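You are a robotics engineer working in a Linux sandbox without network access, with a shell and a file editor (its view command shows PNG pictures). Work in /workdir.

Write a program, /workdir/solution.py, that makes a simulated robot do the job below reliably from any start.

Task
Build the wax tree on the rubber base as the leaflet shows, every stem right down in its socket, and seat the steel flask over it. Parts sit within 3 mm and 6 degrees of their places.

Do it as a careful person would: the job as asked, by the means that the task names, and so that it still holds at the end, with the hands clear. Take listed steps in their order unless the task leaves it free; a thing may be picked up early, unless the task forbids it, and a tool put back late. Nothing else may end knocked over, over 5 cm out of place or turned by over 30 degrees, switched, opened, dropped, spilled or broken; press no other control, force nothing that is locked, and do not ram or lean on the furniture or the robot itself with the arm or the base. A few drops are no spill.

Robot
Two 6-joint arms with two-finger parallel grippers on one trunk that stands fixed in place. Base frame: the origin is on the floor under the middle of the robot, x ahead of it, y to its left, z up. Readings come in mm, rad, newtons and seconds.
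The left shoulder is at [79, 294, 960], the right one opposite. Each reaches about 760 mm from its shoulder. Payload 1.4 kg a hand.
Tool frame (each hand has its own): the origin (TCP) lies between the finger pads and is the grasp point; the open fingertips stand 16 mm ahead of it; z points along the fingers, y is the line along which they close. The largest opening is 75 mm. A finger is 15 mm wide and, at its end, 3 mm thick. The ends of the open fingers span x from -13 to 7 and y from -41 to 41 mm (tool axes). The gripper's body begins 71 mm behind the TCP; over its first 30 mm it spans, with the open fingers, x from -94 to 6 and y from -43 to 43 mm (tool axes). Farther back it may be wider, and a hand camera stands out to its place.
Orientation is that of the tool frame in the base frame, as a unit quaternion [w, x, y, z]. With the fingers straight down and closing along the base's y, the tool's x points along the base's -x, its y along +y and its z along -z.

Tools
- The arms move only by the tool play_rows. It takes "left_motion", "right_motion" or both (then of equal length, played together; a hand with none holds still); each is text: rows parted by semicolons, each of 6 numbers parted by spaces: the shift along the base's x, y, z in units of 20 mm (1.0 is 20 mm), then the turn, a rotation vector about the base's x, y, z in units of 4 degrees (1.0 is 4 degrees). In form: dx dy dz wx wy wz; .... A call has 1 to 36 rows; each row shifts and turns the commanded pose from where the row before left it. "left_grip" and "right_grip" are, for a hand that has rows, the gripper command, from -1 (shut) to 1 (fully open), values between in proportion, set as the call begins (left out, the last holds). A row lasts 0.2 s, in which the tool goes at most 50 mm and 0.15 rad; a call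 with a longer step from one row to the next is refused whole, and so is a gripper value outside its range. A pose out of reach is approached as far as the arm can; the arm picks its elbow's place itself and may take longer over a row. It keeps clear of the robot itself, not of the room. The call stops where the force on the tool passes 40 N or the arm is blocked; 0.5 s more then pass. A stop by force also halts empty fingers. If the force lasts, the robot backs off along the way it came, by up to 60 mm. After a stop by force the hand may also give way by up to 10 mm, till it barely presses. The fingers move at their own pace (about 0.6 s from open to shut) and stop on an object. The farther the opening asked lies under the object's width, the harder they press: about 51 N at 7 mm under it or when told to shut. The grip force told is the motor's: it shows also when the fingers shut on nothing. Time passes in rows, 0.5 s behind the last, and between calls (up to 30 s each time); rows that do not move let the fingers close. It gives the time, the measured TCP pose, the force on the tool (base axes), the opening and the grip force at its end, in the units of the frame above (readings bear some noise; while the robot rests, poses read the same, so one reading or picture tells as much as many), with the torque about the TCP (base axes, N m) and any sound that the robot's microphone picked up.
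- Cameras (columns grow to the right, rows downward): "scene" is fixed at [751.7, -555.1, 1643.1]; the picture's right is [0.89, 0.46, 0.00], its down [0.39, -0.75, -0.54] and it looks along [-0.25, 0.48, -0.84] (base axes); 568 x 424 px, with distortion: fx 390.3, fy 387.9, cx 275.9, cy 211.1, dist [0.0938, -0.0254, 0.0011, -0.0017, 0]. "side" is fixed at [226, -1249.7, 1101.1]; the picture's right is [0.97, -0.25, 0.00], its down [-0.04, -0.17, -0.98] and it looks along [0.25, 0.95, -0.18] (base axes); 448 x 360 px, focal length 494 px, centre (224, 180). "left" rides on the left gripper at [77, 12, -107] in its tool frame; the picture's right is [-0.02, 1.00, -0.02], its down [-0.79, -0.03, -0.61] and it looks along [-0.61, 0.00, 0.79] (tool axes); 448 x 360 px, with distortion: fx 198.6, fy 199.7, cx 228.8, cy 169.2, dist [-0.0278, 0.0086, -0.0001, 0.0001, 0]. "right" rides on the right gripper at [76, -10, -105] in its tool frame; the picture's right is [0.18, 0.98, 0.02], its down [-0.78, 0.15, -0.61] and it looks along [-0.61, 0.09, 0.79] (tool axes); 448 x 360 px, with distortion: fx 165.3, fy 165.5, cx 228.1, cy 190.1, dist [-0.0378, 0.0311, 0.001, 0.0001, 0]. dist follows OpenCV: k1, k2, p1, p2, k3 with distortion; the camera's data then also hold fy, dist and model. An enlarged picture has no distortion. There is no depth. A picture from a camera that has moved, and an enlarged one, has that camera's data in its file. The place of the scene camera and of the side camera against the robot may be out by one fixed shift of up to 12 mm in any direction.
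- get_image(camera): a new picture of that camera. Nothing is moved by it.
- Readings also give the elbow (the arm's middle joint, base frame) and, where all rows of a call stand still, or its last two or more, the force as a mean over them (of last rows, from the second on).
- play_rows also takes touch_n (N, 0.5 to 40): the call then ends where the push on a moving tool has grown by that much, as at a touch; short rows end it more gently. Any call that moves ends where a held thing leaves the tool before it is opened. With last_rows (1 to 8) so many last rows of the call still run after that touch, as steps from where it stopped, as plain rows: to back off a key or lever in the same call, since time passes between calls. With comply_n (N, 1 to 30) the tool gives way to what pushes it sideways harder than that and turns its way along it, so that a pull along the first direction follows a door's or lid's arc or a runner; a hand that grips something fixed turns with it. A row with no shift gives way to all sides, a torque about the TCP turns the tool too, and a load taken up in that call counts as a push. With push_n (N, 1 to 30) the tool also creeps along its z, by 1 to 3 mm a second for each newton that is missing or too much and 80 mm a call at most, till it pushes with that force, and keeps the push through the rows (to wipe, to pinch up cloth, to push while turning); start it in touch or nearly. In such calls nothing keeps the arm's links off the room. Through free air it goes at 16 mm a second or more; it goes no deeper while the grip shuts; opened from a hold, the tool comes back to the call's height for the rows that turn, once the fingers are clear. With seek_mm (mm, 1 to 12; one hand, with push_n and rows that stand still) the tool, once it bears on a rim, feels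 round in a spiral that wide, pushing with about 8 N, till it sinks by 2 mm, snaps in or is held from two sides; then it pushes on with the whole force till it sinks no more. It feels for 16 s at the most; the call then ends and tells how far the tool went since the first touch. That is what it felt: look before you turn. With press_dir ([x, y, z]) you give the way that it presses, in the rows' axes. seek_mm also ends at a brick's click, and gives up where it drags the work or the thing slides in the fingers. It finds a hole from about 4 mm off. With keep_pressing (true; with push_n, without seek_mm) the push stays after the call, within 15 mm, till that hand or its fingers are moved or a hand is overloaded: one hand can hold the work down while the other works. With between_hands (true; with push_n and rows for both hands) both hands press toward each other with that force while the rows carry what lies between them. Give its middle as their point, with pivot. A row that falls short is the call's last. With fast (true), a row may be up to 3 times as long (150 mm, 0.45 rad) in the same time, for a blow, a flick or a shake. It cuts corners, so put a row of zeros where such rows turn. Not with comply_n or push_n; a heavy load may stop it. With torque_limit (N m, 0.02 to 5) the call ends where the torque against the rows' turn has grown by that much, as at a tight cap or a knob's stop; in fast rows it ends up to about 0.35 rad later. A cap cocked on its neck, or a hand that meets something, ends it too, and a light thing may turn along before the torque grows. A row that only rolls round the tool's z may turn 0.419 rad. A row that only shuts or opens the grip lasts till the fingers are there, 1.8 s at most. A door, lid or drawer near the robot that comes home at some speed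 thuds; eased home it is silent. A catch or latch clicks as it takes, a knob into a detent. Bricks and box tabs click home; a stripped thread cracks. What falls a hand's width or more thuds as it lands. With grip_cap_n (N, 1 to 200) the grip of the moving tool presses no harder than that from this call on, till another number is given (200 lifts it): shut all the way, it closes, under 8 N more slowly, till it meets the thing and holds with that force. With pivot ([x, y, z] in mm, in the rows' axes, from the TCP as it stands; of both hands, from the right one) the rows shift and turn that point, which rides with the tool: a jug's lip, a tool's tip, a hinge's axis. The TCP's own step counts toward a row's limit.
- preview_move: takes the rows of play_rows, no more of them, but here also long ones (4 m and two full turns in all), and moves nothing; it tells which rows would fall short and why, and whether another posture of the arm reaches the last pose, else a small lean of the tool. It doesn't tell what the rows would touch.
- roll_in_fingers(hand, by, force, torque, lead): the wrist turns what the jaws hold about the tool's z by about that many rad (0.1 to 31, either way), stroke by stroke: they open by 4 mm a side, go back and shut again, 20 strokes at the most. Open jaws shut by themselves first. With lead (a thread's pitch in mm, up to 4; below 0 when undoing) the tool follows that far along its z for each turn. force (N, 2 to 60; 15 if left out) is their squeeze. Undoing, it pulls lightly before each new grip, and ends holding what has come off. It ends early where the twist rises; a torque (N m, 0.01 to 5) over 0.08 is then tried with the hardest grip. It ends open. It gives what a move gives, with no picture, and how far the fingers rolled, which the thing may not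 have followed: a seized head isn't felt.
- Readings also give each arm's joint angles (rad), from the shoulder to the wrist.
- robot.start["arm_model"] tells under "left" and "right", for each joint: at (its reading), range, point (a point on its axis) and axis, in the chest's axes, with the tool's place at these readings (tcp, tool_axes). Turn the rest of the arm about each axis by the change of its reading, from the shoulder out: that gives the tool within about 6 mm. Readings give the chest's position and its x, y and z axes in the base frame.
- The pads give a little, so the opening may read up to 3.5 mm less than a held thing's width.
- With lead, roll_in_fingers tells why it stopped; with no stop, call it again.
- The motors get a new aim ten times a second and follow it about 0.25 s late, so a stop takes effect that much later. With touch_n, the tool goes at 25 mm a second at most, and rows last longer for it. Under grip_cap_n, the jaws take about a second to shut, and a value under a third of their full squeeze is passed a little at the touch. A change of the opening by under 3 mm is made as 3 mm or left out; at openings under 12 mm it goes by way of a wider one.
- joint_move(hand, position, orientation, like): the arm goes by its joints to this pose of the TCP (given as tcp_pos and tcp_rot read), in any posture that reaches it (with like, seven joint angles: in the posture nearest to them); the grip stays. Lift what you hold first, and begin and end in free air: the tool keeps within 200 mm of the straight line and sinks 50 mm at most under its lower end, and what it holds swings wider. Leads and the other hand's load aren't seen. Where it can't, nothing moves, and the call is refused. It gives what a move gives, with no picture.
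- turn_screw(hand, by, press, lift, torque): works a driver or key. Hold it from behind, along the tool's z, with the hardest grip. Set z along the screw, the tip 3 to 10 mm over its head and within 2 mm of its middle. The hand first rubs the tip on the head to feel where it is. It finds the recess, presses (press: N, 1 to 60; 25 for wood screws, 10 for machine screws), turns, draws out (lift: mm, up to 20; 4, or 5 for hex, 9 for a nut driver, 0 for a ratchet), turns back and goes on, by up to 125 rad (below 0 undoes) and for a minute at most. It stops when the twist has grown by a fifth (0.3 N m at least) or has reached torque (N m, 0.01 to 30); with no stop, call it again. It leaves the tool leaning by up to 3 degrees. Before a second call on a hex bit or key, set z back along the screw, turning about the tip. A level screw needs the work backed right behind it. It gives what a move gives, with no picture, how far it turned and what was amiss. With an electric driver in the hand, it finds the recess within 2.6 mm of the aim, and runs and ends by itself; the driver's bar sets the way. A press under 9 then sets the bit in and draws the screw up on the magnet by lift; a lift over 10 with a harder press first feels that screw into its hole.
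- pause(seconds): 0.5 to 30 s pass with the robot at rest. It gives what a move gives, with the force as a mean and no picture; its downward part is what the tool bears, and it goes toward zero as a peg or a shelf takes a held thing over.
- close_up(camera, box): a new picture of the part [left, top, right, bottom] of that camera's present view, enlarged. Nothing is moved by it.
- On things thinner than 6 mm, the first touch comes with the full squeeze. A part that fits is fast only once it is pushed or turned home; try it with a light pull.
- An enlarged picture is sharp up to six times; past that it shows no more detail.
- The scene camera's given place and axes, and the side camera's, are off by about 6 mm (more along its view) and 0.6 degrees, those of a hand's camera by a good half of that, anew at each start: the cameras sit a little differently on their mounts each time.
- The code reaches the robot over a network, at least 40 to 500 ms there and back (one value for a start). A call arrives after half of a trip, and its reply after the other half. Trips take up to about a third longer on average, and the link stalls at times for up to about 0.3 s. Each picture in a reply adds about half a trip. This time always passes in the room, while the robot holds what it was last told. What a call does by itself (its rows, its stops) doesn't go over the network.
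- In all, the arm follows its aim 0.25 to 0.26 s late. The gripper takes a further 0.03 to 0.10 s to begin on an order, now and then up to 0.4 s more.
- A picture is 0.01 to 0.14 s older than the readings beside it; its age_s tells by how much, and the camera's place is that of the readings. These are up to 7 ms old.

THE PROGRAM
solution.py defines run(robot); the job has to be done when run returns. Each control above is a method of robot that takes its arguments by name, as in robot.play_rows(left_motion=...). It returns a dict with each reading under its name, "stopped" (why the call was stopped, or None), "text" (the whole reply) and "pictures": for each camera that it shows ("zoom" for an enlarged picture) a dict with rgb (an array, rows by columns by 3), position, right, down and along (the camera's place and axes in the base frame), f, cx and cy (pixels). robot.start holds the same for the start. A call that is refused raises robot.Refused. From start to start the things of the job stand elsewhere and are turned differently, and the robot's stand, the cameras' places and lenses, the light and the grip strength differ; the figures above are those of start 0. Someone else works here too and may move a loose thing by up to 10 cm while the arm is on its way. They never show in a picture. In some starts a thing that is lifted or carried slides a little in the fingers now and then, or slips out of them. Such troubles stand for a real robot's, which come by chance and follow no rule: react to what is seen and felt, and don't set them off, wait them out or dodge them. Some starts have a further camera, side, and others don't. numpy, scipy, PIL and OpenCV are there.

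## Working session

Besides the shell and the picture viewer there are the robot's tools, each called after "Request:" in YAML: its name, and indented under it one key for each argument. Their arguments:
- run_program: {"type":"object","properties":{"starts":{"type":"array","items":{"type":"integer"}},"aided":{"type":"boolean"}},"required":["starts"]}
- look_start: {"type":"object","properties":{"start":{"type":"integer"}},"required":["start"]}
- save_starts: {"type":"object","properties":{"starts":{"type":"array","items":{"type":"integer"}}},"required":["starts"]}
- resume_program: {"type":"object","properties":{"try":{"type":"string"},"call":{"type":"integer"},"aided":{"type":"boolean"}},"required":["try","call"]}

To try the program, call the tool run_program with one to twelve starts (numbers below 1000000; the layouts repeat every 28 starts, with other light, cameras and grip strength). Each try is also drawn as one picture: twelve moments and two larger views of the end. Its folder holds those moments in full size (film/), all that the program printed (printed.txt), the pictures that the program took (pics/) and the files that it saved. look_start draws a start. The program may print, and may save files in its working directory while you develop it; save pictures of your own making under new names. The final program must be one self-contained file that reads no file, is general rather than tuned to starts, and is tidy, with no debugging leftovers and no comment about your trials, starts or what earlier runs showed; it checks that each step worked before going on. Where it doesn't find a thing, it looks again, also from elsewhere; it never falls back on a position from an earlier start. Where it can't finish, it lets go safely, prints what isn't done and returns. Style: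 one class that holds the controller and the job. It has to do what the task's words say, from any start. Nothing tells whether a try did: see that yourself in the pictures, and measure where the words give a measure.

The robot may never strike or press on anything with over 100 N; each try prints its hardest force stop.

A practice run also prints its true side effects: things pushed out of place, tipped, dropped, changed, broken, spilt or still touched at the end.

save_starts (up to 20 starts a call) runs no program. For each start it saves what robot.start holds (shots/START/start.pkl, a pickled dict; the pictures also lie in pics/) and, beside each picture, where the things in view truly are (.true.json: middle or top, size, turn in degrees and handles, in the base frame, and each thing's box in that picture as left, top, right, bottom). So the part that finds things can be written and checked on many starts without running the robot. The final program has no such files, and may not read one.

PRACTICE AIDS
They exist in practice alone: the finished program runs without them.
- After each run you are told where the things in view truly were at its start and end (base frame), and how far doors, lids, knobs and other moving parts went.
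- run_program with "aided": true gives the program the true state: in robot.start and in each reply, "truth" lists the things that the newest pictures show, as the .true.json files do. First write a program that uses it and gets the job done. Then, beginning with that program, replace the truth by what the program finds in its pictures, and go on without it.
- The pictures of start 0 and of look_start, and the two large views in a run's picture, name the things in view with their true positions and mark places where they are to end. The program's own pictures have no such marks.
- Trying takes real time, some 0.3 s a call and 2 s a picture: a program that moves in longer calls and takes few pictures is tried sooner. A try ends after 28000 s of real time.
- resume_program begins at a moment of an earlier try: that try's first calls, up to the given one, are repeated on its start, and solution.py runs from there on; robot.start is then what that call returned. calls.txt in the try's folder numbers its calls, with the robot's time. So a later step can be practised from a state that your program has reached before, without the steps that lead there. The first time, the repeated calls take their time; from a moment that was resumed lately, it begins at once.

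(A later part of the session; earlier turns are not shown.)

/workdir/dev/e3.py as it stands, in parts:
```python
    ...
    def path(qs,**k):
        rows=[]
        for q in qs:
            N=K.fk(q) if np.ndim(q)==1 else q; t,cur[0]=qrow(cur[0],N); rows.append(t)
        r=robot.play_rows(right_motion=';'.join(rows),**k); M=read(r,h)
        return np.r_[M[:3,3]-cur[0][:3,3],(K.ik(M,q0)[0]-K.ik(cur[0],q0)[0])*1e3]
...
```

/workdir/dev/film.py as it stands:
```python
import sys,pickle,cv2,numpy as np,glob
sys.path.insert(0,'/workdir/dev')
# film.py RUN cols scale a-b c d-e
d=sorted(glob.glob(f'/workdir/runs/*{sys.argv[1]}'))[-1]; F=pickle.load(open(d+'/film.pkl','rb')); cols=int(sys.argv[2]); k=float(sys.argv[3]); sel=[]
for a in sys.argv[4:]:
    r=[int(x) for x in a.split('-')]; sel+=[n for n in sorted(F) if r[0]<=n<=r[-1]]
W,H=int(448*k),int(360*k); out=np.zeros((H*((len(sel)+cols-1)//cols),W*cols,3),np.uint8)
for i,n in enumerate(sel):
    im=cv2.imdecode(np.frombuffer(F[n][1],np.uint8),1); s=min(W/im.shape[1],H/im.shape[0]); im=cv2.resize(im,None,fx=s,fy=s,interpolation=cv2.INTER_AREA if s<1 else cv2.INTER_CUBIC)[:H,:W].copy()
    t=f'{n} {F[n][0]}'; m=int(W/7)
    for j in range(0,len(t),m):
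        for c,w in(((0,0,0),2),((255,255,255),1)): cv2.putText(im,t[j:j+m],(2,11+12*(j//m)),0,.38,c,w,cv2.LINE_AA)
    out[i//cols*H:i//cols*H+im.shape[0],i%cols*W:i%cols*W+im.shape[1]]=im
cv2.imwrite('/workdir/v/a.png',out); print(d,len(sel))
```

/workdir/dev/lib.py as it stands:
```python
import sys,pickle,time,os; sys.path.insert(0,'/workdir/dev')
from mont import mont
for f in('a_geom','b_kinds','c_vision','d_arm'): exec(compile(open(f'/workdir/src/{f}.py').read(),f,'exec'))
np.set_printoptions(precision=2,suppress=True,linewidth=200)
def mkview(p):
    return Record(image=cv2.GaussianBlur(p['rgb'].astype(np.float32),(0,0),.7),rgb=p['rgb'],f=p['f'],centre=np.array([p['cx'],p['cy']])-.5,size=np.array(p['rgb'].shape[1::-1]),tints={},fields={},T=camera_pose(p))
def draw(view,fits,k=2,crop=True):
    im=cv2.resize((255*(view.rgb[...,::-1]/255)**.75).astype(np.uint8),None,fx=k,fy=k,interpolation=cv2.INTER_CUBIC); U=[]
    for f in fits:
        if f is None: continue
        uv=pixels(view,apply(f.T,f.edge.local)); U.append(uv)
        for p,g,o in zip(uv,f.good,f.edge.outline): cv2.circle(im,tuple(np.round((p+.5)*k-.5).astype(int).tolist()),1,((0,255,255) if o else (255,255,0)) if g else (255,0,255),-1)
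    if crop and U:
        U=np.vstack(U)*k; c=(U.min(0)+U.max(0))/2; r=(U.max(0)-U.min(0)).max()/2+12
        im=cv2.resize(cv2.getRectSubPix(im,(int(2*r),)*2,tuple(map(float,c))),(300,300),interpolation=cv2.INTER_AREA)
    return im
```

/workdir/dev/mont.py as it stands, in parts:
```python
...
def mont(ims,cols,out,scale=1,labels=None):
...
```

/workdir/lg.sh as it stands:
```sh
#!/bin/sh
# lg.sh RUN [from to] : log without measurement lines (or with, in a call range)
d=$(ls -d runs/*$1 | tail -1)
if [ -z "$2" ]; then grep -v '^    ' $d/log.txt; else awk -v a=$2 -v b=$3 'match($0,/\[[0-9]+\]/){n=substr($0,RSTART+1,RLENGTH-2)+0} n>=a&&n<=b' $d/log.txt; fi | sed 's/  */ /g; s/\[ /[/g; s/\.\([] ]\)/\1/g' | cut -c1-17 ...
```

View /workdir/start0/pics/000_scene.png

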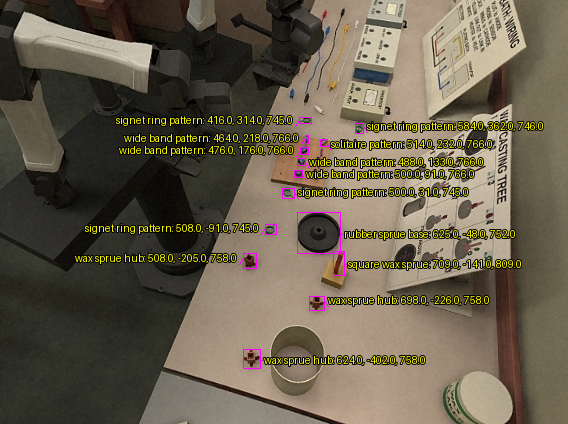

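```bash
cd /workdir && ls runs/016_start8 runs/016_start8/film; cat runs/016_start8/printed.txt; ./lg.sh 016_start8; cat shots/8/pics/*scene*.true.json | head -c 5000
```

```text
runs/016_start8:
calls.txt
film
film.pkl
film.png
log.txt
meas.pkl
pics
printed.txt
solution.py
tape.pkl

runs/016_start8/film:
00_0s.png
01_23s.png
02_42s.png
03_79s.png
04_103s.png
05_136s.png
06_163s.png
07_207s.png
08_247s.png
09_312s.png
10_366s.png
11_452s.png
bench 742.0194990195001 missing []
in follow
    self.play(arm, aims + aims[-1:], **options)
    ~~~~~~~~~^^^^^^^^^^^^^^^^^^^^^^^^^^^^^^^^^^
  File "solution.py", line 1004, in play
    reply = self.robot.play_rows(**{f"{arm.name}_motion": ";".join(rows)}, **options)
  File "solution.py", line 1145, in call
    try: r = getattr(s.r, name)(**k)
             ~~~~~~~~~~~~~~~~~~^^^^^
           ~~~~~~~~~~~~^^
Refused: row 1 steps farther than a row can; nothing moved

calls 345 time 444 wait 408
left friction [3.12 11.35 11.53 9.86 8.42 5.66] err [-31.17 5.98 -3.67 -25.7 10.32 -23.14] [-2.61 -3.73 -2.61 -0.01 -0.01 -0 ]
right friction [2.39 11.64 12.85 7.65 6.71 6.37] err [-0.62 25.46 -4.55 28.45 -25.31 -19.57] [0.54 -5.52 0.9 -0 0 -0 ]
left err [-26.34 4.74 6.69 -35.9 26.99 -3.89] [-2.68 -3.59 -2.7 -0 -0.01 -0 ] 738.0841616557174
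left err [-23.52 12.47 -5.84 -21.7 23.12 7.47] [-2.73 -3.47 -2.35 -0 -0.01 -0 ] 740.1376460607231
left err [-22.98 7.88 6.27 -32.15 14.54 17.85] [-2.7 -3.08 -2.31 -0 -0.01 -0 ] 738.9903301443412
right err [-18.14 9.48 1.15 34.3 -23.18 -28.31] [0.9 -5.32 1.16 -0 0 -0 ] 740.1596611631836
right err [-18.28 9.4 1.47 34.2 -22.93 -28.5 ] [0.91 -5.31 1.17 -0 0 -0.01] 740.2139768717767
right err [-11.3 13.65 -14.89 43.71 -34.72 -24.11] [0.9 -5.11 1.61 -0 0 -0.01] 742.0194990195001
CARRY sprue right 1.6688406515835463 9.9 [-0.17 -0 -0.98 8.42 0 62.09]
 dock [0.83 0.71 0.53] [0.1 0.01 -0.94]
 closed 9.0 52.9
 in hand [0.31 -5.23 2.43 -2.1 0.03 1.16]
 standoff [123] seen [2 2] tip [-2.76 -0.51 35.32] ang [-0.09 0.17 -0.36] F [0.5, -0.2, 0.6] lag [4 11 -2 8 3 -11]
 hover [126] seen [2 2] tip [-0.41 0.54 17.95] ang [0.23 0.17 0.44] F [-0.4, -0.3, 0.5] lag [1 16 3 -3 3 -5]
 enter [129] seen [2 2] tip [-0.74 0.56 12.36] ang [0.69 0.41 0.82] F [-0.1, -0.6, 1.0] lag [3 13 6 -6 3 -3]
 push0 [132] seen [2 2] tip [-0.29 -0.32 11.76] ang [0.47 0.42 0.38] F [1.3, 1.0, 9.0] lag [-0 23 31 -45 5 3]
 push6 [135] seen [2 2] tip [-0.25 -0.22 11.59] ang [0.46 0.31 0.46] F [0.0, 0.5, 11.0] lag [3 37 33 -58 5 1]
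 push12 [138] seen [2 2] tip [-0.19 -0.12 11.66] ang [0.45 0.27 0.27] F [-0.9, -0.9, 13.0] lag [1 50 38 -76 7 -0]
 released [142] seen [2 0] tip [2.6 -16.8 9.27] ang [-2.87 -0.42 0.02] F [-0.9, -0.5, -0.8] lag [7 -20 -2 -1 -7 -4]
 rel [16.8 2.6 17.27 -1.92 -2.57 89.53]
CARRY hub left 4.085474839594405 16.1 [-0.77 -0 -0.64 21.68 0 26.36]
 dock [-1.42 3.51 2.06] [-0.56 -0.29 -0.69]
 dock [-1.58 2.24 0.17] [-0.4 -0.11 -0.28]
[154] !! ["left joints allow a turn about the tool's z of: [1.92, -2.094]", 'heard: crack']
 closed 11.9 52.9
 in hand [0.48 6.96 0.58 -0.18 1.8 3.62]
 standoff [163] seen [0 1] tip [0.43 -0.42 140.68] ang [-0.17 -0.18 0.16] F [-2.0, 1.1, 1.3] lag [-1 13 3 -2 -10 8]
 hover [166] seen [0 1] tip [-1.64 0.34 117.27] ang [0.37 0.22 -0.5 ] F [-0.7, -0.1, 0.7] lag [4 11 10 -14 -7 5]
 hover [169] seen [0 1] tip [0.01 -0.9 117.39] ang [0.05 0.16 -0.15] F [-0.4, -0.5, 0.7] lag [3 8 13 -12 -2 2]
 enter [172] seen [0 1] tip [-1.15 -0.35 112 ] ang [0.46 1.19 -3.84] F [-0.5, -0.4, 0.5] lag [5 11 10 -12 -5 4]
 push0 [176] seen [0 1] tip [2.87 -4.11 10.23] ang [-1.77 -0.51 0.42] F [0.1, 0.1, 3.1] lag [-1 30 9 -2 11 -6]
 push6 [179] seen [0 1] tip [5.13 -8.98 10.21] ang [-1.84 -0.95 0.35] F [-2.2, 1.6, 3.4] lag [1 35 -2 17 0 9]
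 push12 [182] seen [0 1] tip [6.73 -18.27 11.17] ang [-3.19 -0.27 -1.98] F [-0.2, -0.3, 3.8] lag [5 33 11 29 6 5]
 released [186] seen [0 0] tip [2.7 -10.02 -3.71] ang [-1.08 0.77 -1.88] F [0.9, -2.2, -1.9] lag [3 -17 8 -4 -5 4]
 rel [-10.02 -2.7 1.02 -0.24 1.46 -91.4 ]
CARRY wide band right 2.753717733447372 7.9 [-0.5 0 -0.87 0 0 11 ]
 dock [-0.67 -0.86 -1.15] [0.46 -1.09 0.46]
 closed 7.5 53.0
 in hand [-1.53 0.28 -1.02 0.86 1.76 -0.36]
 standoff [204] seen [0 2] tip [0.05 2.36 37.1 ] ang [0.61 -0.69 0.16] F [-0.5, 0.6, 0.7] lag [-2 16 20 -14 1 6]
 hover [207] seen [0 2] tip [0.49 0.68 1.87] ang [0.12 0.72 -0.19] F [2.4, 1.8, -0.7] lag [1 -16 5 -2 -3 1]
 enter [210] seen [0 0] tip [0.02 0.42 -3.66] ang [0.13 0.86 -0.17] F [1.5, 0.2, -0.2] lag [2 -17 8 -5 -3 1]
 push0 [213] seen [0 0] tip [1.18 2.16 -5.9 ] ang [0.57 0.67 -0.06] F [3.6, 1.4, 1.3] lag [2 -20 18 -8 -10 -1]
 push6 [216] seen [0 0] tip [0.96 3.05 -6.93] ang [0.76 -0.17 0.05] F [2.9, 2.2, 0.0] lag [1 -6 14 -3 -11 -2]
 push12 [219] seen [0 0] tip [-0.9 2.68 -16.52] ang [0.74 0.52 0.06] F [3.3, 1.5, 0.2] lag [1 -10 8 -5 -13 -2]
 released [223] seen [0 1] tip [-1.1 2.73 -16.89] ang [2.03 0.5 -0.2 ] F [1.1, 0.2, -0.2] lag [2 -13 -18 16 0 5]
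 rel [13.69 1.89 13.17 1.89 35.32 -0.81]
CARRY solitaire left 2.948099118305478 6.7 [-0.34 -0 -0.94 -0 -0 15 ]
 dock [3.92 3.17 0.57] [-0.5 0.61 -0.17]
 dock [-0.67 4.17 -0.98] [-0.5 0.21 -0.15]
 dock [-1.64 0.92 -0.46] [-0.23 -0.36 0.07]
 closed 4.9 53.1
 in hand [2.61 0.6 -1.06 1.86 -2.95 0.46]
 standoff [247] seen [0 2] tip [-1.66 -0.64 35.27] ang [-0.25 0.61 -0.05] F [-1.4, 1.2, 0.2] lag [-0 15 -12 6 -11 -2]
 hover [250] seen [0 2] tip [1.83 -2.52 9.07] ang [-0.62 0.13 -0.19] F [-1.6, 2.0, 0.5] lag [-2 13 -15 -5 0 -5]
 hover [253] seen [0 1] tip [-0.35 -1.56 10.2 ] ang [-0.06 -0.03 -0.19] F [-1.5, 1.8, 0.9] lag [-4 16 -8 -18 4 -5]
 hover [256] seen [0 1] tip [0.19 -0.98 9.14] ang [0.07 -0.08 -0.2 ] F [-2.5, 1.0, 1.2] lag [-5 13 -5 -20 7 -6]
 enter [259] seen [0 2] tip [1.39 -0.94 3.91] ang [-0.28 -0.22 -0.17] F [-1.1, 0.9, 0.8] lag [-6 14 -10 -15 8 -5]
 push0 [262] seen [0 1] tip [1.31 0.76 -0.7 ] ang [0.26 -0.03 -1.15] F [-1.6, 0.9, 1.8] lag [-5 12 -11 -10 -4 -5]
 push6 [265] seen [0 1] tip [-1.41 -1.97 -5.96] ang [-0.33 0.27 -0.02] F [-1.1, 1.5, 1.8] lag [-3 14 -5 -11 7 -10]
 push12 [268] seen [0 1] tip [-1.18 -1.16 -11.83] ang [-0.23 0.04 -0.36] F [-1.6, 1.2, 1.9] lag [-3 16 -9 -8 1 2]
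 released [272] seen [0 0] tip [-1 -1.03 -11.97] ang [-0.06 0.02 -0.36] F [1.0, -0.6, -1.1] lag [3 -12 3 3 -8 5]
 rel [1.01 15.75 16.29 -27.4 27.13 86.16]
CARRY wide band left 2.3722070825398474 7.9 [-0.17 0 -0.98 0 0 11 ]
 dock [0.04 0.76 -1.62] [0.11 0.14 0.01]
 dock [-1.62 0.12 -1.86] [0.19 -0.15 -0.23]
 dock [-1.12 1.29 -0.7 ] [-0.29 0.23 -0.25]
 closed 7.5 52.7
 in hand [0.17 -0.39 -2.02 0.89 0.8 0.84]
 standoff [298] seen [0 1] tip [-3.67 1.84 31.1 ] ang [0.42 -0.64 -0.37] F [-0.8, 3.7, 0.4] lag [-2 20 -26 17 10 4]
 hover [301] seen [0 1] tip [-2.1 -0.18 11.1 ] ang [0.05 -0.25 -0.66] F [-1.4, 1.6, 0.8] lag [6 16 1 -7 -9 11]
 hover [304] seen [0 1] tip [-0.5 -0.08 8.97] ang [0.22 -0.21 -0.44] F [0.0, 0.0, 1.2] lag [4 12 9 -9 -9 12]
 enter [307] seen [0 1] tip [-0.65 1.25 3.17] ang [0.45 -0.29 -1.46] F [-0.3, -0.4, 0.0] lag [5 15 1 -5 -12 10]
 push0 [310] seen [0 1] tip [-1.31 0.08 0 ] ang [-1.34 -2.09 0.33] F [-0.4, 1.2, 1.6] lag [7 13 9 -16 -8 1]
 push6 [313] seen [0 1] tip [0.04 -0.39 -5.36] ang [-0.88 -0.1 -0.28] F [-1.1, 3.0, 0.8] lag [4 18 -19 12 -9 7]
 push12 [316] seen [0 1] tip [0.34 -0.41 -12.03] ang [1.13 0.07 -1.18] F [-1.9, 3.2, -0.2] lag [5 7 5 -5 -0 -3]
 released [320] seen [0 2] tip [-0.48 -1.31 -12.27] ang [-0.85 0.94 -1.42] F [0.8, 1.7, -0.9] lag [-6 -16 -19 14 12 -6]
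 rel [-17.15 -0.96 16.4 -0.39 -33.88 -1.62]
CARRY solitaire right 2.538227079735912 6.7 [-0.34 0 -0.94 -0 0 11 ]
 dock [-4.22 -1.66 -2.73] [0.36 -0.29 -0.19]
 dock [-4.29 -2.45 -0.84] [0.49 -0.47 -0.32]
 dock [-0.46 0.14 -0.34] [-0.06 0.02 -0.05]
 closed 5.2 53.2
 in hand [-1.77 -0.22 0.43 -0.26 5.92 -1.05]
 standoff [344] seen [0 0] tip [-79.55 140.29 -97.62] ang [-39.56 -10.86 119.9 ] F [-2.8, -1.9, 9.5] lag [-399 -629 1006 -37 -53 1766]
[345] refused play_rows row 1 steps farther than a row can; nothing moved
Traceback (most recent call last):
 File "solution.py", line 1173, in run
 File "solution.py", line 1226, in main
 File "solution.py", line 1210, in carry
 File "solution.py", line 1105, in come_again
 File "solution.py", line 1016, in follow
 File "solution.py", line 1004, in play
 File "solution.py", line 1145, in call
Refused: row 1 steps farther than a row can; nothing moved

{"time_s": 0.0, "things": [{"name": "rubber sprue base", "centre": [401.0, -113.0, 753.0], "size": [112.0, 112.0, 22.0], "yaw": -24.0, "tilt": 0, "foot_top_z": [742.0, 764.0], "box": [284, 192, 327, 229]}, {"name": "square wax sprue", "centre": [441.0, -312.0, 811.0], "size": [10.0, 10.0, 121.0], "yaw": 134.0, "tilt": 0, "foot_top_z": [750.0, 871.0], "box": [299, 134, 304, 152]}, {"name": "wax sprue hub", "centre": [496.0, -392.0, 759.0], "size": [36.0, 36.0, 34.0], "yaw": -97.0, "tilt": 0, "foot_top_z": [742.0, 776.0], "box": [280, 130, 292, 144]}, {"name": "signet ring pattern", "centre": [348.0, 31.0, 746.0], "size": [23.0, 11.0, 38.0], "yaw": 113.0, "tilt": 84, "foot_top_z": [738.0, 753.0], "box": [313, 253, 330, 263]}, {"name": "signet ring pattern", "centre": [471.0, 276.0, 746.0], "size": [23.0, 11.0, 38.0], "yaw": -98.0, "tilt": 84, "foot_top_z": [738.0, 753.0], "box": [237, 338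, 256, 349]}, {"name": "signet ring pattern", "centre": [314.0, 192.0, 746.0], "size": [23.0, 11.0, 38.0], "yaw": 40.0, "tilt": 84, "foot_top_z": [738.0, 753.0], "box": [322, 309, 335, 325]}, {"name": "signet ring pattern", "centre": [613.0, 218.0, 746.0], "size": [23.0, 11.0, 38.0], "yaw": -82.0, "tilt": 84, "foot_top_z": [738.0, 753.0], "box": [175, 305, 194, 316]}, {"name": "wax sprue hub", "centre": [286.0, -228.0, 759.0], "size": [36.0, 36.0, 34.0], "yaw": -90.0, "tilt": 0, "foot_top_z": [742.0, 776.0], "box": [355, 174, 364, 189]}, {"name": "wide band pattern", "centre": [514.0, 164.0, 767.0], "size": [22.0, 8.0, 35.0], "yaw": -140.0, "tilt": 0, "foot_top_z": [749.0, 784.0], "box": [230, 282, 241, 292]}, {"name": "wide band pattern", "centre": [552.0, 28.0, 767.0], "size": [22.0, 8.0, 35.0], "yaw": 26.0, "tilt": 0, "foot_top_z": [749.0, 785.0], "box": [227, 234, 237, 244]}, {"name": "wide band pattern", "centre": [505.0, 77.0, 767.0], "size": [22.0, 8.0, 35.0], "yaw": 130.0, "tilt": 0, "foot_top_z": [749.0, 784.0], "box": [244, 252, 252, 262]}, {"name": "wide band pattern", "centre": [561.0, 115.0, 767.0], "size": [22.0, 8.0, 35.0], "yaw": 10.0, "tilt": 0, "foot_top_z": [749.0, 784.0], "box": [214, 263, 224, 272]}, {"name": "wax sprue hub", "centre": [545.0, -89.0, 759.0], "size": [36.0, 36.0, 34.0], "yaw": 45.0, "tilt": 0, "foot_top_z": [742.0, 776.0], "box": [240, 200, 253, 216]}, {"name": "solitaire pattern", "centre": [566.0, 159.0, 767.0], "size": [21.0, 6.0, 36.0], "yaw": -66.0, "tilt": 0, "foot_top_z": [749.0, 786.0], "box": [209, 277, 214, 287]}, {"name": "solitaire pattern", "centre": [501.0, 33.0, 767.0], "size": [21.0, 6.0, 36.0], "yaw": 74.0, "tilt": 0, "foot_top_z": [749.0, 786.0], "box": [252, 237, 257, 248]}, {"name": "solitaire pattern", "centre": [557.0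, 71.0, 767.0], "size": [21.0, 6.0, 36.0], "yaw": 96.0, "tilt": 0, "foot_top_z": [749.0, 786.0], "box": [224, 247, 227, 258]}]}
```

View /workdir/runs/016_start8/film.png

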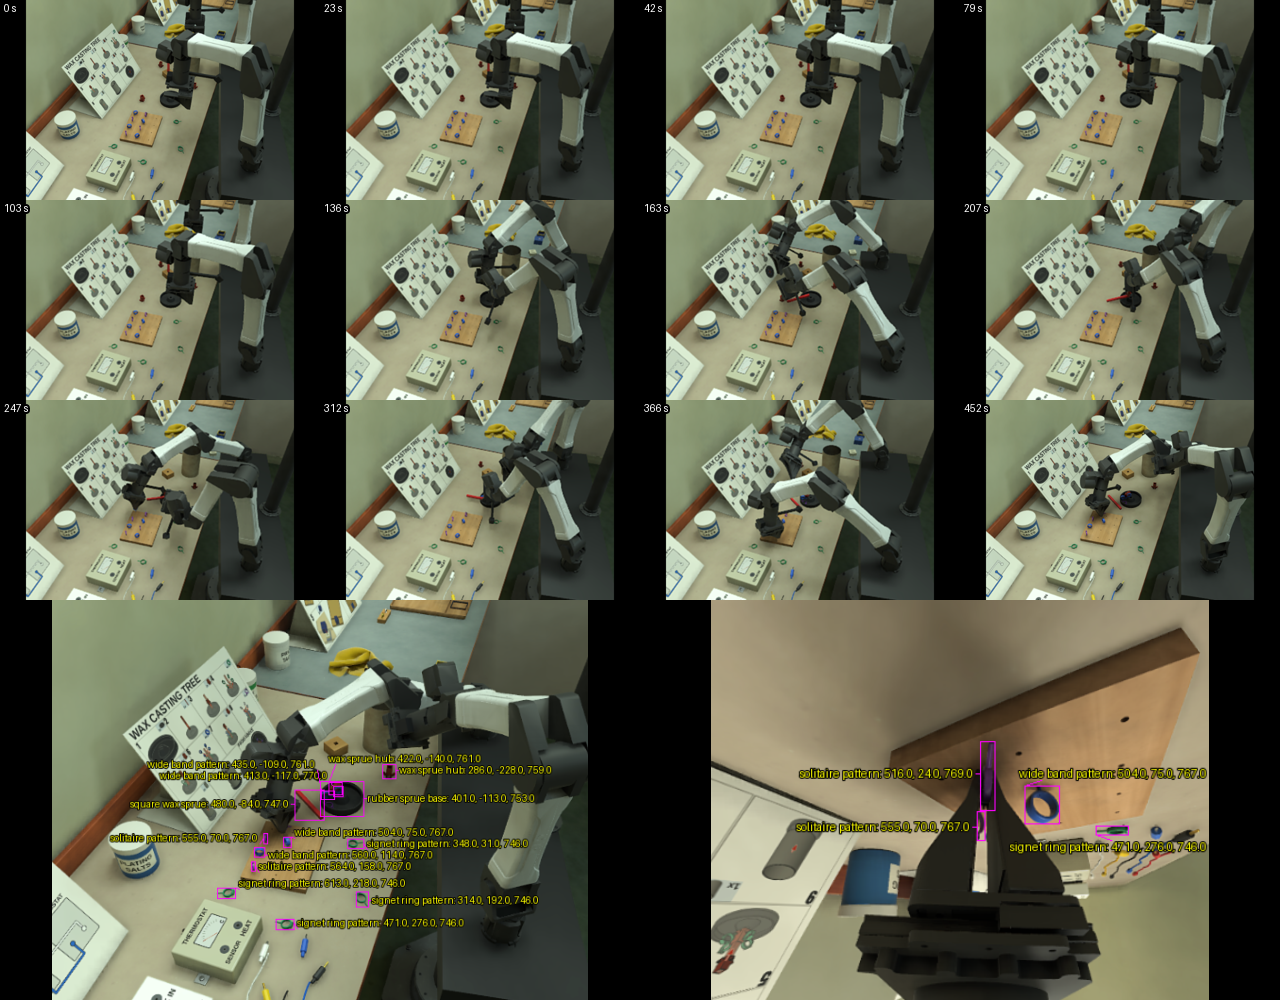

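```bash
cd /workdir && export OMP_NUM_THREADS=1 && python3 dev/film.py 016_start8 4 1 108-142; ./lg.sh 016_start8 108 142; ls runs/016_start8/pics | head; ls pics | head -30; ls v | head -50
```

```text
/workdir/runs/016_start8 22
 [109] right sprue q0.87 n187 m8 [2 -0.3 -3.9 -0 0.2 1.8]
 [110] left sprue q0.82 n156 m2 [-4.8 0.2 3.5 -0.6 -0.2 -0.8]
 [112] right sprue q0.69 n184 m0 [-0.1 -0.8 0.5 -0.1 0 -0.1]
 [113] left sprue q0.89 n164 m3 [0.7 0.9 0 -0.1 -0.2 -0.1]
 dock [0.83 0.71 0.53] [0.1 0.01 -0.94]
 closed 9.0 52.9
 [115] right sprue q0.51 n121 m1 NO [-0.7 1.1 1.4 -0.2 0.5 2.4]
 [116] left sprue q0.38 n59 m0 NO [-0.2 -0.1 0.1 0.6 0.2 1.7]
 [118] right sprue q0.81 n167 m3 [-0.1 -3.1 1.6 -2.7 0.2 2.4]
 [119] left sprue q0.81 n157 m14 [0.8 2.8 -4.9 1.7 0.3 0 ]
 in hand [0.31 -5.23 2.43 -2.1 0.03 1.16]
 [122] right base q0.96 n581 m3 [-2.1 3.3 1.1 0.4 0.1 0.2]
 [122] right sprue q0.75 n99 m1 [0 0.4 0.6 0 0 0 ]
 [123] left base q0.77 n480 m1 [-0.7 -1.1 -2.2 -0.1 -0.1 -0.2]
 [123] left sprue q0.75 n65 m1 [0.1 -0.1 0.4 0.1 -0 0.1]
 standoff [123] seen [2 2] tip [-2.76 -0.51 35.32] ang [-0.09 0.17 -0.36] F [0.5, -0.2, 0.6] lag [4 11 -2 8 3 -11]
 [125] right base q0.97 n632 m1 [-0.7 0.9 0.5 0.2 0 0.1]
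 [125] right sprue q0.79 n113 m0 [-0 0.2 0.3 0 -0 0 ]
 [126] left base q0.79 n546 m0 [-0.1 -0.5 -0.2 -0 -0 -0 ]
 [126] left sprue q0.78 n81 m0 [-0 -0.1 -0.1 0.1 -0 0.2]
 hover [126] seen [2 2] tip [-0.41 0.54 17.95] ang [0.23 0.17 0.44] F [-0.4, -0.3, 0.5] lag [1 16 3 -3 3 -5]
 [128] right base q0.98 n648 m0 [-0.2 -0.3 -0.3 0.1 -0 -0 ]
 [128] right sprue q0.81 n111 m1 [-0.2 0.1 0.1 0.5 0.2 0 ]
 [129] left base q0.79 n559 m1 [-0.1 -0.2 -0.2 -0.1 0 0 ]
 [129] left sprue q0.83 n82 m0 [0 0.2 0.1 -0.1 0 0.4]
 enter [129] seen [2 2] tip [-0.74 0.56 12.36] ang [0.69 0.41 0.82] F [-0.1, -0.6, 1.0] lag [3 13 6 -6 3 -3]
 [131] right base q0.97 n637 m0 [0.1 0.7 -0.4 0.1 0 -0 ]
 [131] right sprue q0.78 n104 m0 [-0.2 0.1 -0 0 0 -0.2]
 [132] left base q0.79 n559 m0 [0 -0.3 -0.1 0 0 0.1]
 [132] left sprue q0.84 n80 m0 [0 0.1 0 0 0 0.4]
 push0 [132] seen [2 2] tip [-0.29 -0.32 11.76] ang [0.47 0.42 0.38] F [1.3, 1.0, 9.0] lag [-0 23 31 -45 5 3]
 [134] right base q0.97 n644 m1 [0.2 -0.7 -0.6 0.2 0.1 -0.1]
 [134] right sprue q0.79 n104 m0 [-0.1 0.1 0.1 0.3 0.1 -0.2]
 [135] left base q0.79 n572 m1 [-0 -0 -0 -0.2 -0 0.1]
 [135] left sprue q0.90 n85 m1 [0 0.3 0.1 -0.1 0 0.4]
 push6 [135] seen [2 2] tip [-0.25 -0.22 11.59] ang [0.46 0.31 0.46] F [0.0, 0.5, 11.0] lag [3 37 33 -58 5 1]
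 [137] right base q0.97 n644 m1 [0.1 -0.6 -0.7 0 -0 0 ]
 [137] right sprue q0.78 n102 m0 [0 0.2 0.2 0.3 -0 -0.3]
 [138] left base q0.79 n567 m0 [0.1 0.1 -0 -0.1 0 0 ]
 [138] left sprue q0.89 n85 m0 [-0 0.2 0.1 -0.1 0 0.3]
 push12 [138] seen [2 2] tip [-0.19 -0.12 11.66] ang [0.45 0.27 0.27] F [-0.9, -0.9, 13.0] lag [1 50 38 -76 7 -0]
 [141] right base q0.96 n683 m1 [0.6 0.8 1.8 0.2 -0.2 -0 ]
 [141] right sprue q0.46 n68 m8 NO [0.4 -0.8 0.8 1.2 -7.7 -3.5]
 [142] left base q0.72 n493 m0 [-0 -0 0.1 -0.1 -0 0 ]
 [142] left sprue - NO 
 released [142] seen [2 0] tip [2.6 -16.8 9.27] ang [-2.87 -0.42 0.02] F [-0.9, -0.5, -0.8] lag [7 -20 -2 -1 -7 -4]
 rel [16.8 2.6 17.27 -1.92 -2.57 89.53]
CARRY hub left 4.085474839594405 16.1 [-0.77 -0 -0.64 21.68 0 26.36]
000_left.json
000_left.png
000_right.json
000_right.png
000_scene.json
000_scene.png
000_side.json
000_side.png
001_zoom.json
001_zoom.png
1.txt
2.txt
a.png
b.png
fit_base.png
fit_hub.png
fit_signet.png
fit_solitaire.png
fit_sprue.png
fit_wide.png
```

```bash
cd /workdir && export OMP_NUM_THREADS=1 && python3 dev/film.py 016_start8 4 1 112-119 125-126 129 137-138 142
```

```text
/workdir/runs/016_start8 12
```

View /workdir/v/a.png

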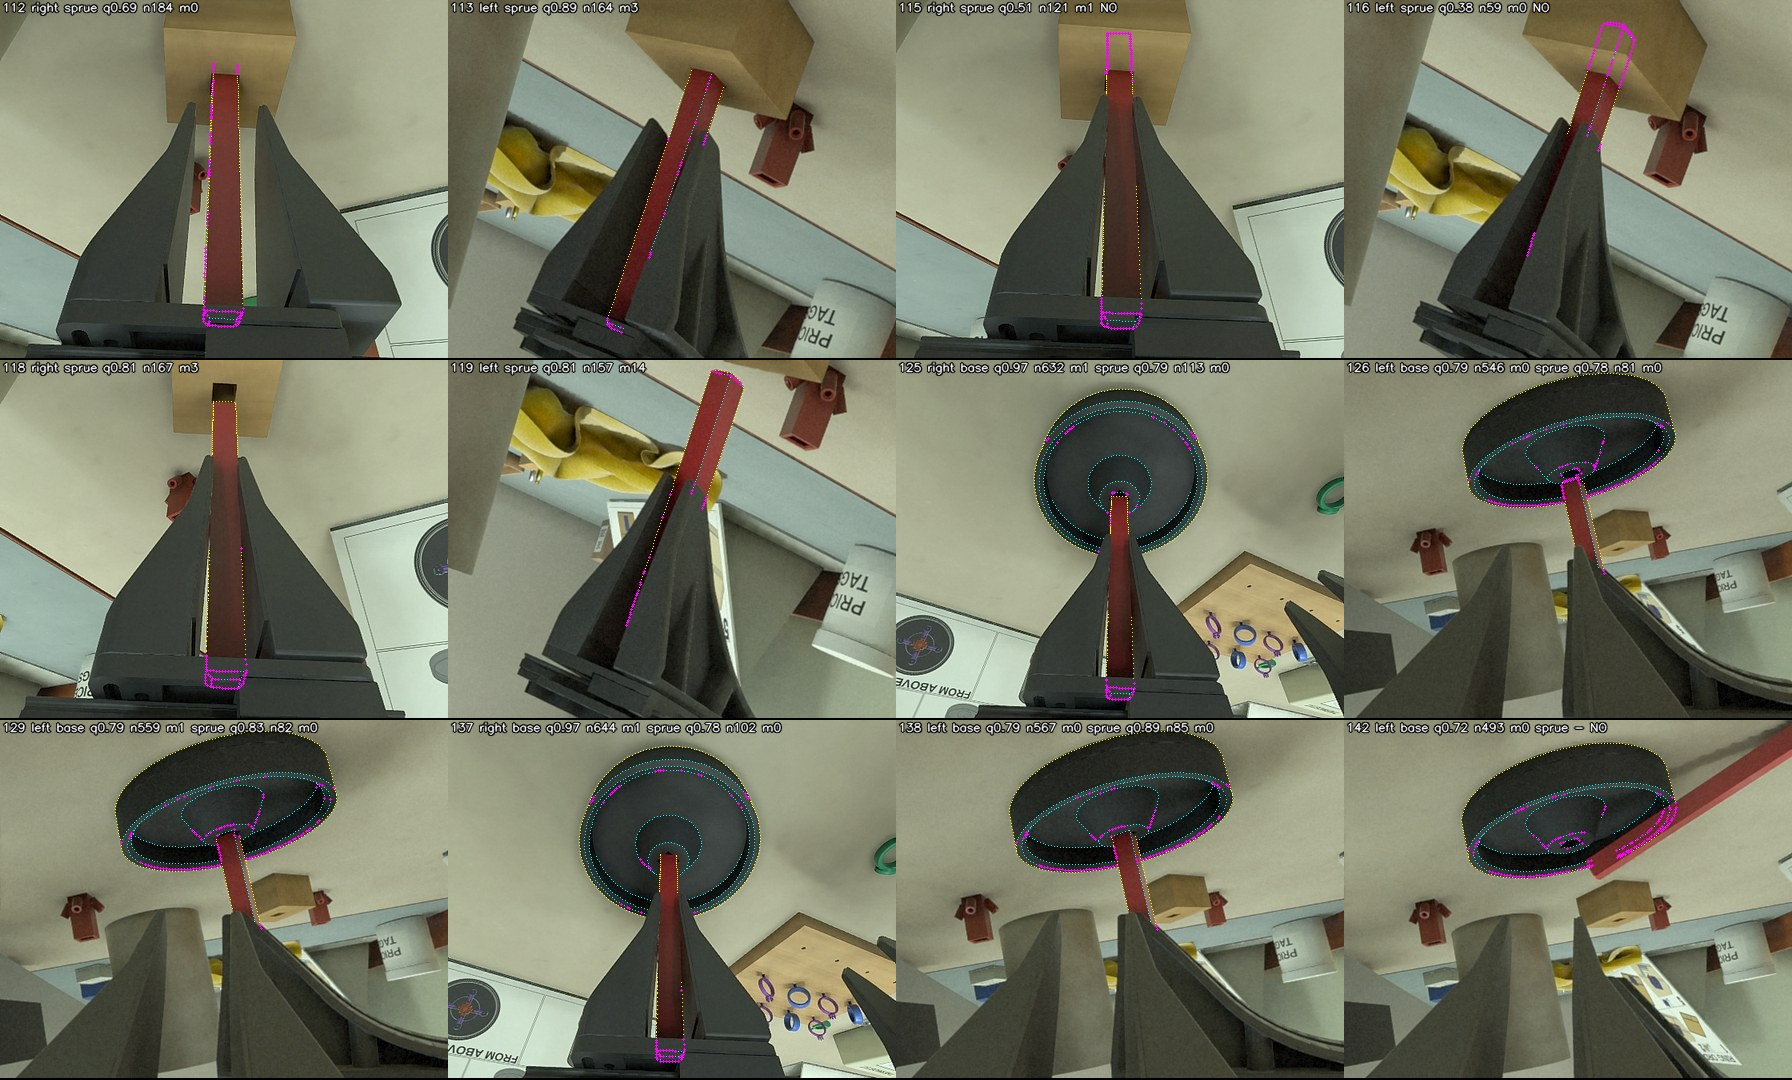

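```bash
cd /workdir && ls runs/016_start8/pics | wc -l; sed -n 120,145p runs/016_start8/calls.txt | cut -c1-150; ls runs/016_start8/pics | sed -n 200,240p | tr '\n' ' '; cat dev/gfit.py dev/shapes_p.py dev/mont.py
```

```text
464
120 128.0 s play_rows
121 132.5 s play_rows
122 132.6 s close_up
123 132.9 s close_up
124 136.3 s play_rows
125 136.5 s close_up
126 136.8 s close_up
127 138.6 s play_rows
128 138.7 s close_up
129 139.0 s close_up
130 141.0 s play_rows
131 141.1 s close_up
132 141.4 s close_up
133 143.0 s play_rows
134 143.2 s close_up
135 143.4 s close_up
136 145.0 s play_rows
137 145.2 s close_up
138 145.5 s close_up
139 147.0 s play_rows
140 151.6 s play_rows
141 151.8 s close_up
142 152.1 s close_up
143 153.6 s play_rows
144 159.8 s play_rows
145 163.5 s play_rows
139_zoom.png 140_zoom.json 140_zoom.png 143_zoom.json 143_zoom.png 144_zoom.json 144_zoom.png 146_zoom.json 146_zoom.png 147_zoom.json 147_zoom.png 149_zoom.json 149_zoom.png 150_zoom.json 150_zoom.png 152_zoom.json 152_zoom.png 153_zoom.json 153_zoom.png 156_zoom.json 156_zoom.png 157_zoom.json 157_zoom.png 160_zoom.json 160_zoom.png 161_zoom.json 161_zoom.png 167_zoom.json 167_zoom.png 168_zoom.json 168_zoom.png 170_zoom.json 170_zoom.png 171_zoom.json 171_zoom.png 173_zoom.json 173_zoom.png 174_zoom.json 174_zoom.png 177_zoom.json 177_zoom.png exec(open('/workdir/dev/lib.py').read())
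import inspect
name=sys.argv[1]; fixed=dict(a.split('=') for a in sys.argv[2:])
fn,colour,key={'signet':(signet,'green','signet'),'wide':(wide,'blue','wide'),'solitaire':(solitaire,'purple','soli'),'hub':(hub,'red','wax sprue hub'),'base':(base,'black','rubber'),'sprue':(sprue,'red','square')}[name]
P={k:float(fixed.get(k,v.default)) for k,v in inspect.signature(fn).parameters.items()}; P0=dict(P); free=[k for k in P if k not in fixed]
kind=Record(shape=fn(**P),colour=colour); items=[]
t0=time.time()
for s in(4,9):
    S,log=pickle.load(open(f'data/g{s}.pkl','rb'))
    for i,(c,t,r,p) in enumerate(log):
        if t is None or not t['name'].startswith(key) or 'wide' in c: continue
        v=mkview(p); off={'signet':5,'wide':6.5,'solitaire':4,'hub':-17,'base':-11,'sprue':-60.5}[name]
        ce=np.array(t['centre']); 
        if name=='base' and s==4 and c in('left','right'): ce=np.array([491,-17,745.])
        W=[shift(ce)@turn(t['yaw']*DEG*Z)@turn(a*DEG*X)@shift(off*Z) for a in((84,-84) if name=='signet' else(0,))]
        hand=c in('left','right')
        f=search_pose(v,kind,[inverse(v.T)@w for w in W],spread(12,4 if hand else 2))
        if f and f.quality<.8: f=fit_pose(v,kind,f.T,spread(12,4 if hand else 2))
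        items.append([f'{s}:{i}',v,f,hand,(s,c),np.linalg.norm(W[0][:3,3]-v.T[:3,3])])
print('time',(time.time()-t0)/len(items))
for it in range(8):
    H=np.eye(len(free))/1.**2; b=np.array([P0[k]-P[k] for k in free])*0
    D=np.array([(fn(**{**P,k:P[k]+.01}).points-kind.shape.points)/.01 for k in free])
    for m in items:
        if m[2] is None: continue
        T=m[2].T.copy(); C=spread(10,4)
        if not m[3]:
            T[:3,3]=unit(T[:3,3])*(m[5]+{(4,'scene'):6.4,(4,'side'):9.4,(9,'scene'):6.2,(9,'side'):12.6}[m[4]]); d=T[:3,:3].T@unit(T[:3,3]); C[:3,:3]-=99*np.outer(d,d)
        v=m[1]; f=m[2]=fit_pose(v,kind,T,C,reaches=(5,3,3) if it<4 else (3,2,1.5))
        if f is None or f.quality<(.5 if it<4 else .78): continue
        e=f.edge; d=e.share*D[:,e.ends[:,0]]+(1-e.share)*D[:,e.ends[:,1]]
        A=np.einsum('kni,ni->nk',d,f.slope[:,:3]); B=f.slope; w=f.weight[:,None]
        Bi=np.linalg.inv(B.T@(w*B)+np.diag([1e-3]*3+[1]*3+[16])); A2=A-B@Bi@(B.T@(w*A))
        H+=A.T@(w*A2); b+=A2.T@(f.weight*f.miss)
    for k,x in zip(free,np.linalg.solve(H,b)): P[k]+=x
    kind.shape=fn(**P)
sd=dict(zip(free,np.sqrt(np.diag(np.linalg.inv(H)))))
print(', '.join(f'{k}={v:.2f}({sd.get(k,0):.2f})' for k,v in P.items()))
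print(' q',np.array([m[2].quality if m[2] else 0 for m in items]),'bias',np.mean([m[2].bias for m in items if m[2]]))
for g in sorted({m[4] for m in items if not m[3]}): print('  ',g,np.array([np.linalg.norm(m[2].T[:3,3])-m[5] for m in items if m[4]==g and m[2]]).round(1),end='')
print()
sel=[m for m in items if m[3]][1::2][:4]+[m for m in items if not m[3]][:2]
mont([draw(m[1],[m[2]]) for m in sel],6,f'v/fit_{name}.png',1,[m[0] for m in sel])
def band(ri,ro,w,c):
    prof=[]
    for (cr,cz),a0 in(((ro-c,w/2-c),0),((ri+c,w/2-c),90),((ri+c,c-w/2),180),((ro-c,c-w/2),270)):
        prof+=[(cr+c*np.cos((a0+a)*DEG),cz+c*np.sin((a0+a)*DEG)) for a in(0,30,60,90)]
    return lathe(prof,32,turn(90*DEG*X),True)
def stem(r,tip,top,c): return lathe([(r-c,-tip),(r,c-tip),(r,-top)],12)
def signet(ri=9,ro=11.5,w=6,c=.8,r=1.5,tip=24,sc=.4,hr=7,hy=5.5,h0=10.8,h1=14,hc=.5):
    return mesh(band(ri,ro,w,c),stem(r,tip,ro-1,sc),lathe([(hr-hc,h0),(hr,h0+hc),(hr,h1-hc),(hr-hc,h1)],20,oval=hy/hr))
def wide(ri=9,ro=11,w=8,c=.7,r=1.5):
    return mesh(band(ri,ro,w,c),stem(r,15,ro-1,.01))
def solitaire(ri=8.8,ro=10.5,w=4,c=.6,r=1.5,hr=3.2,h0=10,h1=11.7,pr=.6,pd=2.7,ph=14.3):
    return mesh(band(ri,ro,w,c),stem(r,14.5,ro-1,.01),lathe([(hr-.4,h0),(hr,h0+.4),(hr,h1)],12),*[lathe([(pr,h1-.5),(pr,ph)],6,turn(k*60*DEG*Z)@shift(pd*X)) for k in range(6)])
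def hub(a=8,b=5.15,c=.8,h=34,mr=15.2,mz=14,al=35,ro=3.5,rc=2.5,rh=1.7,ln=12):
    return mesh(lathe([(a,0),(a,h),(b+c,h),(b,h-c),(b,0)],4,hollow=True),*[lathe([(ro,-ln),(ro,0),(rc,0),(rh,rh-rc),(rh,-8)],16,turn(k*90*DEG*Z)@shift([mr,0,mz])@turn(al*DEG*Y)) for k in range(4)])
def base(ro=56,hr=18,ri=53,rb=50.6,hb=15.5,fl=6,c0=22,c1=13,h=22,b=5.2):
    ang=(np.arange(48)+.5)*2*np.pi/48; 
    return mesh(lathe([(ro,0),(ro,hr),(ri,hr),(rb,hb),(rb,fl),(c0,fl),(c1,h)],64),lathe([(b,h-1),(b,h+.02)],4))
def sprue(a=5,h=121,c=1,z0=22):
    return mesh(lathe([(a,z0),(a,h-c),(a-c,h)],4))

def finger(x0=5.5,x1=-2.5,t0=2.2,z0=16,a1=6.9,b1=-5,t1=2.9,a2=7,b2=-22,t2=7.4,z2=-10,a3=7,b3=-35,t3=13.5,i3=1,off=0,a4=7,b4=-57,t4=24,i4=2,a5=7,b5=-94,t5=25,i5=3,i0=0):
    return loft([[(a,i,z),(a,t,z),(b,t,z),(b,i,z)] for a,b,i,t,z in((x0,x1,i0,t0,z0),(a1,b1,i0,t1,z0-2),(a2,b2,i0,t2,z2),(a3,b3,i3,t3,-25),(a4,b4,i4,t4,-52),(a5,b5,i5,t5,-66))])
def fingers(width,**k):
    p,f=finger(**k); p=p+[0,width/2+k.get('off',0),0]
    return mesh((p,f),(p*[1,-1,1],f[:,::-1]))
import sys,cv2,numpy as np
def mont(ims,cols,out,scale=1,labels=None):
    ims=[cv2.imread(i) if isinstance(i,str) else i for i in ims]
    ims=[cv2.resize(i,None,fx=scale,fy=scale,interpolation=cv2.INTER_CUBIC if scale>1 else cv2.INTER_AREA) for i in ims]
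    h=max(i.shape[0] for i in ims); w=max(i.shape[1] for i in ims)
    rows=(len(ims)+cols-1)//cols
    M=np.zeros((rows*h,cols*w,3),np.uint8)
    for k,i in enumerate(ims):
        if i.ndim==2: i=cv2.cvtColor(i,cv2.COLOR_GRAY2BGR)
        r,c=divmod(k,cols); M[r*h:r*h+i.shape[0],c*w:c*w+i.shape[1]]=i
        if labels: cv2.putText(M,str(labels[k]),(c*w+4,r*h+16),0,0.55,(0,255,255),1,cv2.LINE_AA)
    cv2.imwrite(out,M)
if __name__=='__main__':
    out,cols,scale=sys.argv[1],int(sys.argv[2]),float(sys.argv[3])
    mont(sys.argv[4:],cols,out,scale,[ '/'.join(s.split('/')[-3:]).replace('pics/','')[:-4] for s in sys.argv[4:]])
```

```bash
cd /workdir && cat > dev/crop.py <<'E'
import sys,glob,cv2,numpy as np
sys.path.insert(0,'/workdir/dev')
from mont import mont
# crop.py RUN cols gamma n:cx,cy,r ...   (n = call number)
d=sorted(glob.glob(f'/workdir/runs/*{sys.argv[1]}'))[-1]; ims=[]; L=[]
for a in sys.argv[4:]:
    n,*b=a.split(':'); im=cv2.imread(f'{d}/pics/{int(n)-2:03d}_zoom.png') if False else None
    import os
    f=[f for f in (f'{d}/pics/{int(n):03d}_zoom.png',) if os.path.exists(f)]
    im=cv2.imread(f[0])
    if b:
        x,y,r=map(int,b[0].split(',')); im=cv2.getRectSubPix(im,(2*r,2*r),(x,y)); im=cv2.resize(im,(440,440),interpolation=cv2.INTER_CUBIC)
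    ims.append((255*(im/255)**float(sys.argv[3])).astype(np.uint8)); L.append(n)
mont(ims,int(sys.argv[2]),'/workdir/v/a.png',1,L)
E
ls runs/016_start8/pics | grep png | sed -n 80,102p | tr '\n' ' '; cat runs/016_start8/pics/139_zoom.json | head -c 600
```

```text
104_zoom.png 105_zoom.png 106_zoom.png 107_zoom.png 108_zoom.png 109_zoom.png 112_zoom.png 113_zoom.png 114_zoom.png 115_zoom.png 116_zoom.png 117_zoom.png 124_zoom.png 125_zoom.png 128_zoom.png 129_zoom.png 131_zoom.png 132_zoom.png 134_zoom.png 135_zoom.png 139_zoom.png 140_zoom.png 143_zoom.png {"position": [300.3, -149.2, 936.9], "right": [-0.2964, 0.955, 0.0139], "down": [0.5742, 0.1666, 0.8017], "along": [0.7632, 0.2456, -0.5977], "f": 255.2, "cx": 209.8, "cy": 223.0, "age_s": 0.034}
```

```bash
cd /workdir && cat > dev/crop.py <<'E'
import sys,glob,cv2,numpy as np
sys.path.insert(0,'/workdir/dev')
from mont import mont
def picmap(d):
    calls=[int(l.split()[0]) for l in open(d+'/calls.txt') if 'close_up' in l]
    return dict(zip(calls,sorted(glob.glob(d+'/pics/*_zoom.png'),key=lambda f:int(f.split('/')[-1].split('_')[0]))))
if __name__=='__main__':
  # crop.py RUN cols gamma n:cx,cy,r ...   (n = call number)
  d=sorted(glob.glob(f'/workdir/runs/*{sys.argv[1]}'))[-1]; ims=[]; L=[]; M=picmap(d)
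  for a in sys.argv[4:]:
    n,*b=a.split(':'); im=cv2.imread(M[int(n)])
    if b:
        x,y,r=map(int,b[0].split(',')); im=cv2.getRectSubPix(im,(2*r,2*r),(x,y)); im=cv2.resize(im,(440,440),interpolation=cv2.INTER_CUBIC)
    ims.append((255*(im/255)**float(sys.argv[3])).astype(np.uint8)); L.append(n)
  mont(ims,int(sys.argv[2]),'/workdir/v/a.png',1,L)
E
python3 dev/crop.py 016_start8 3 0.5 142:228,115,60 141:224,130,50 119:270,40,40 118:224,45,40 126:228,115,50 138:228,115,50
```

```text
(no output)
```

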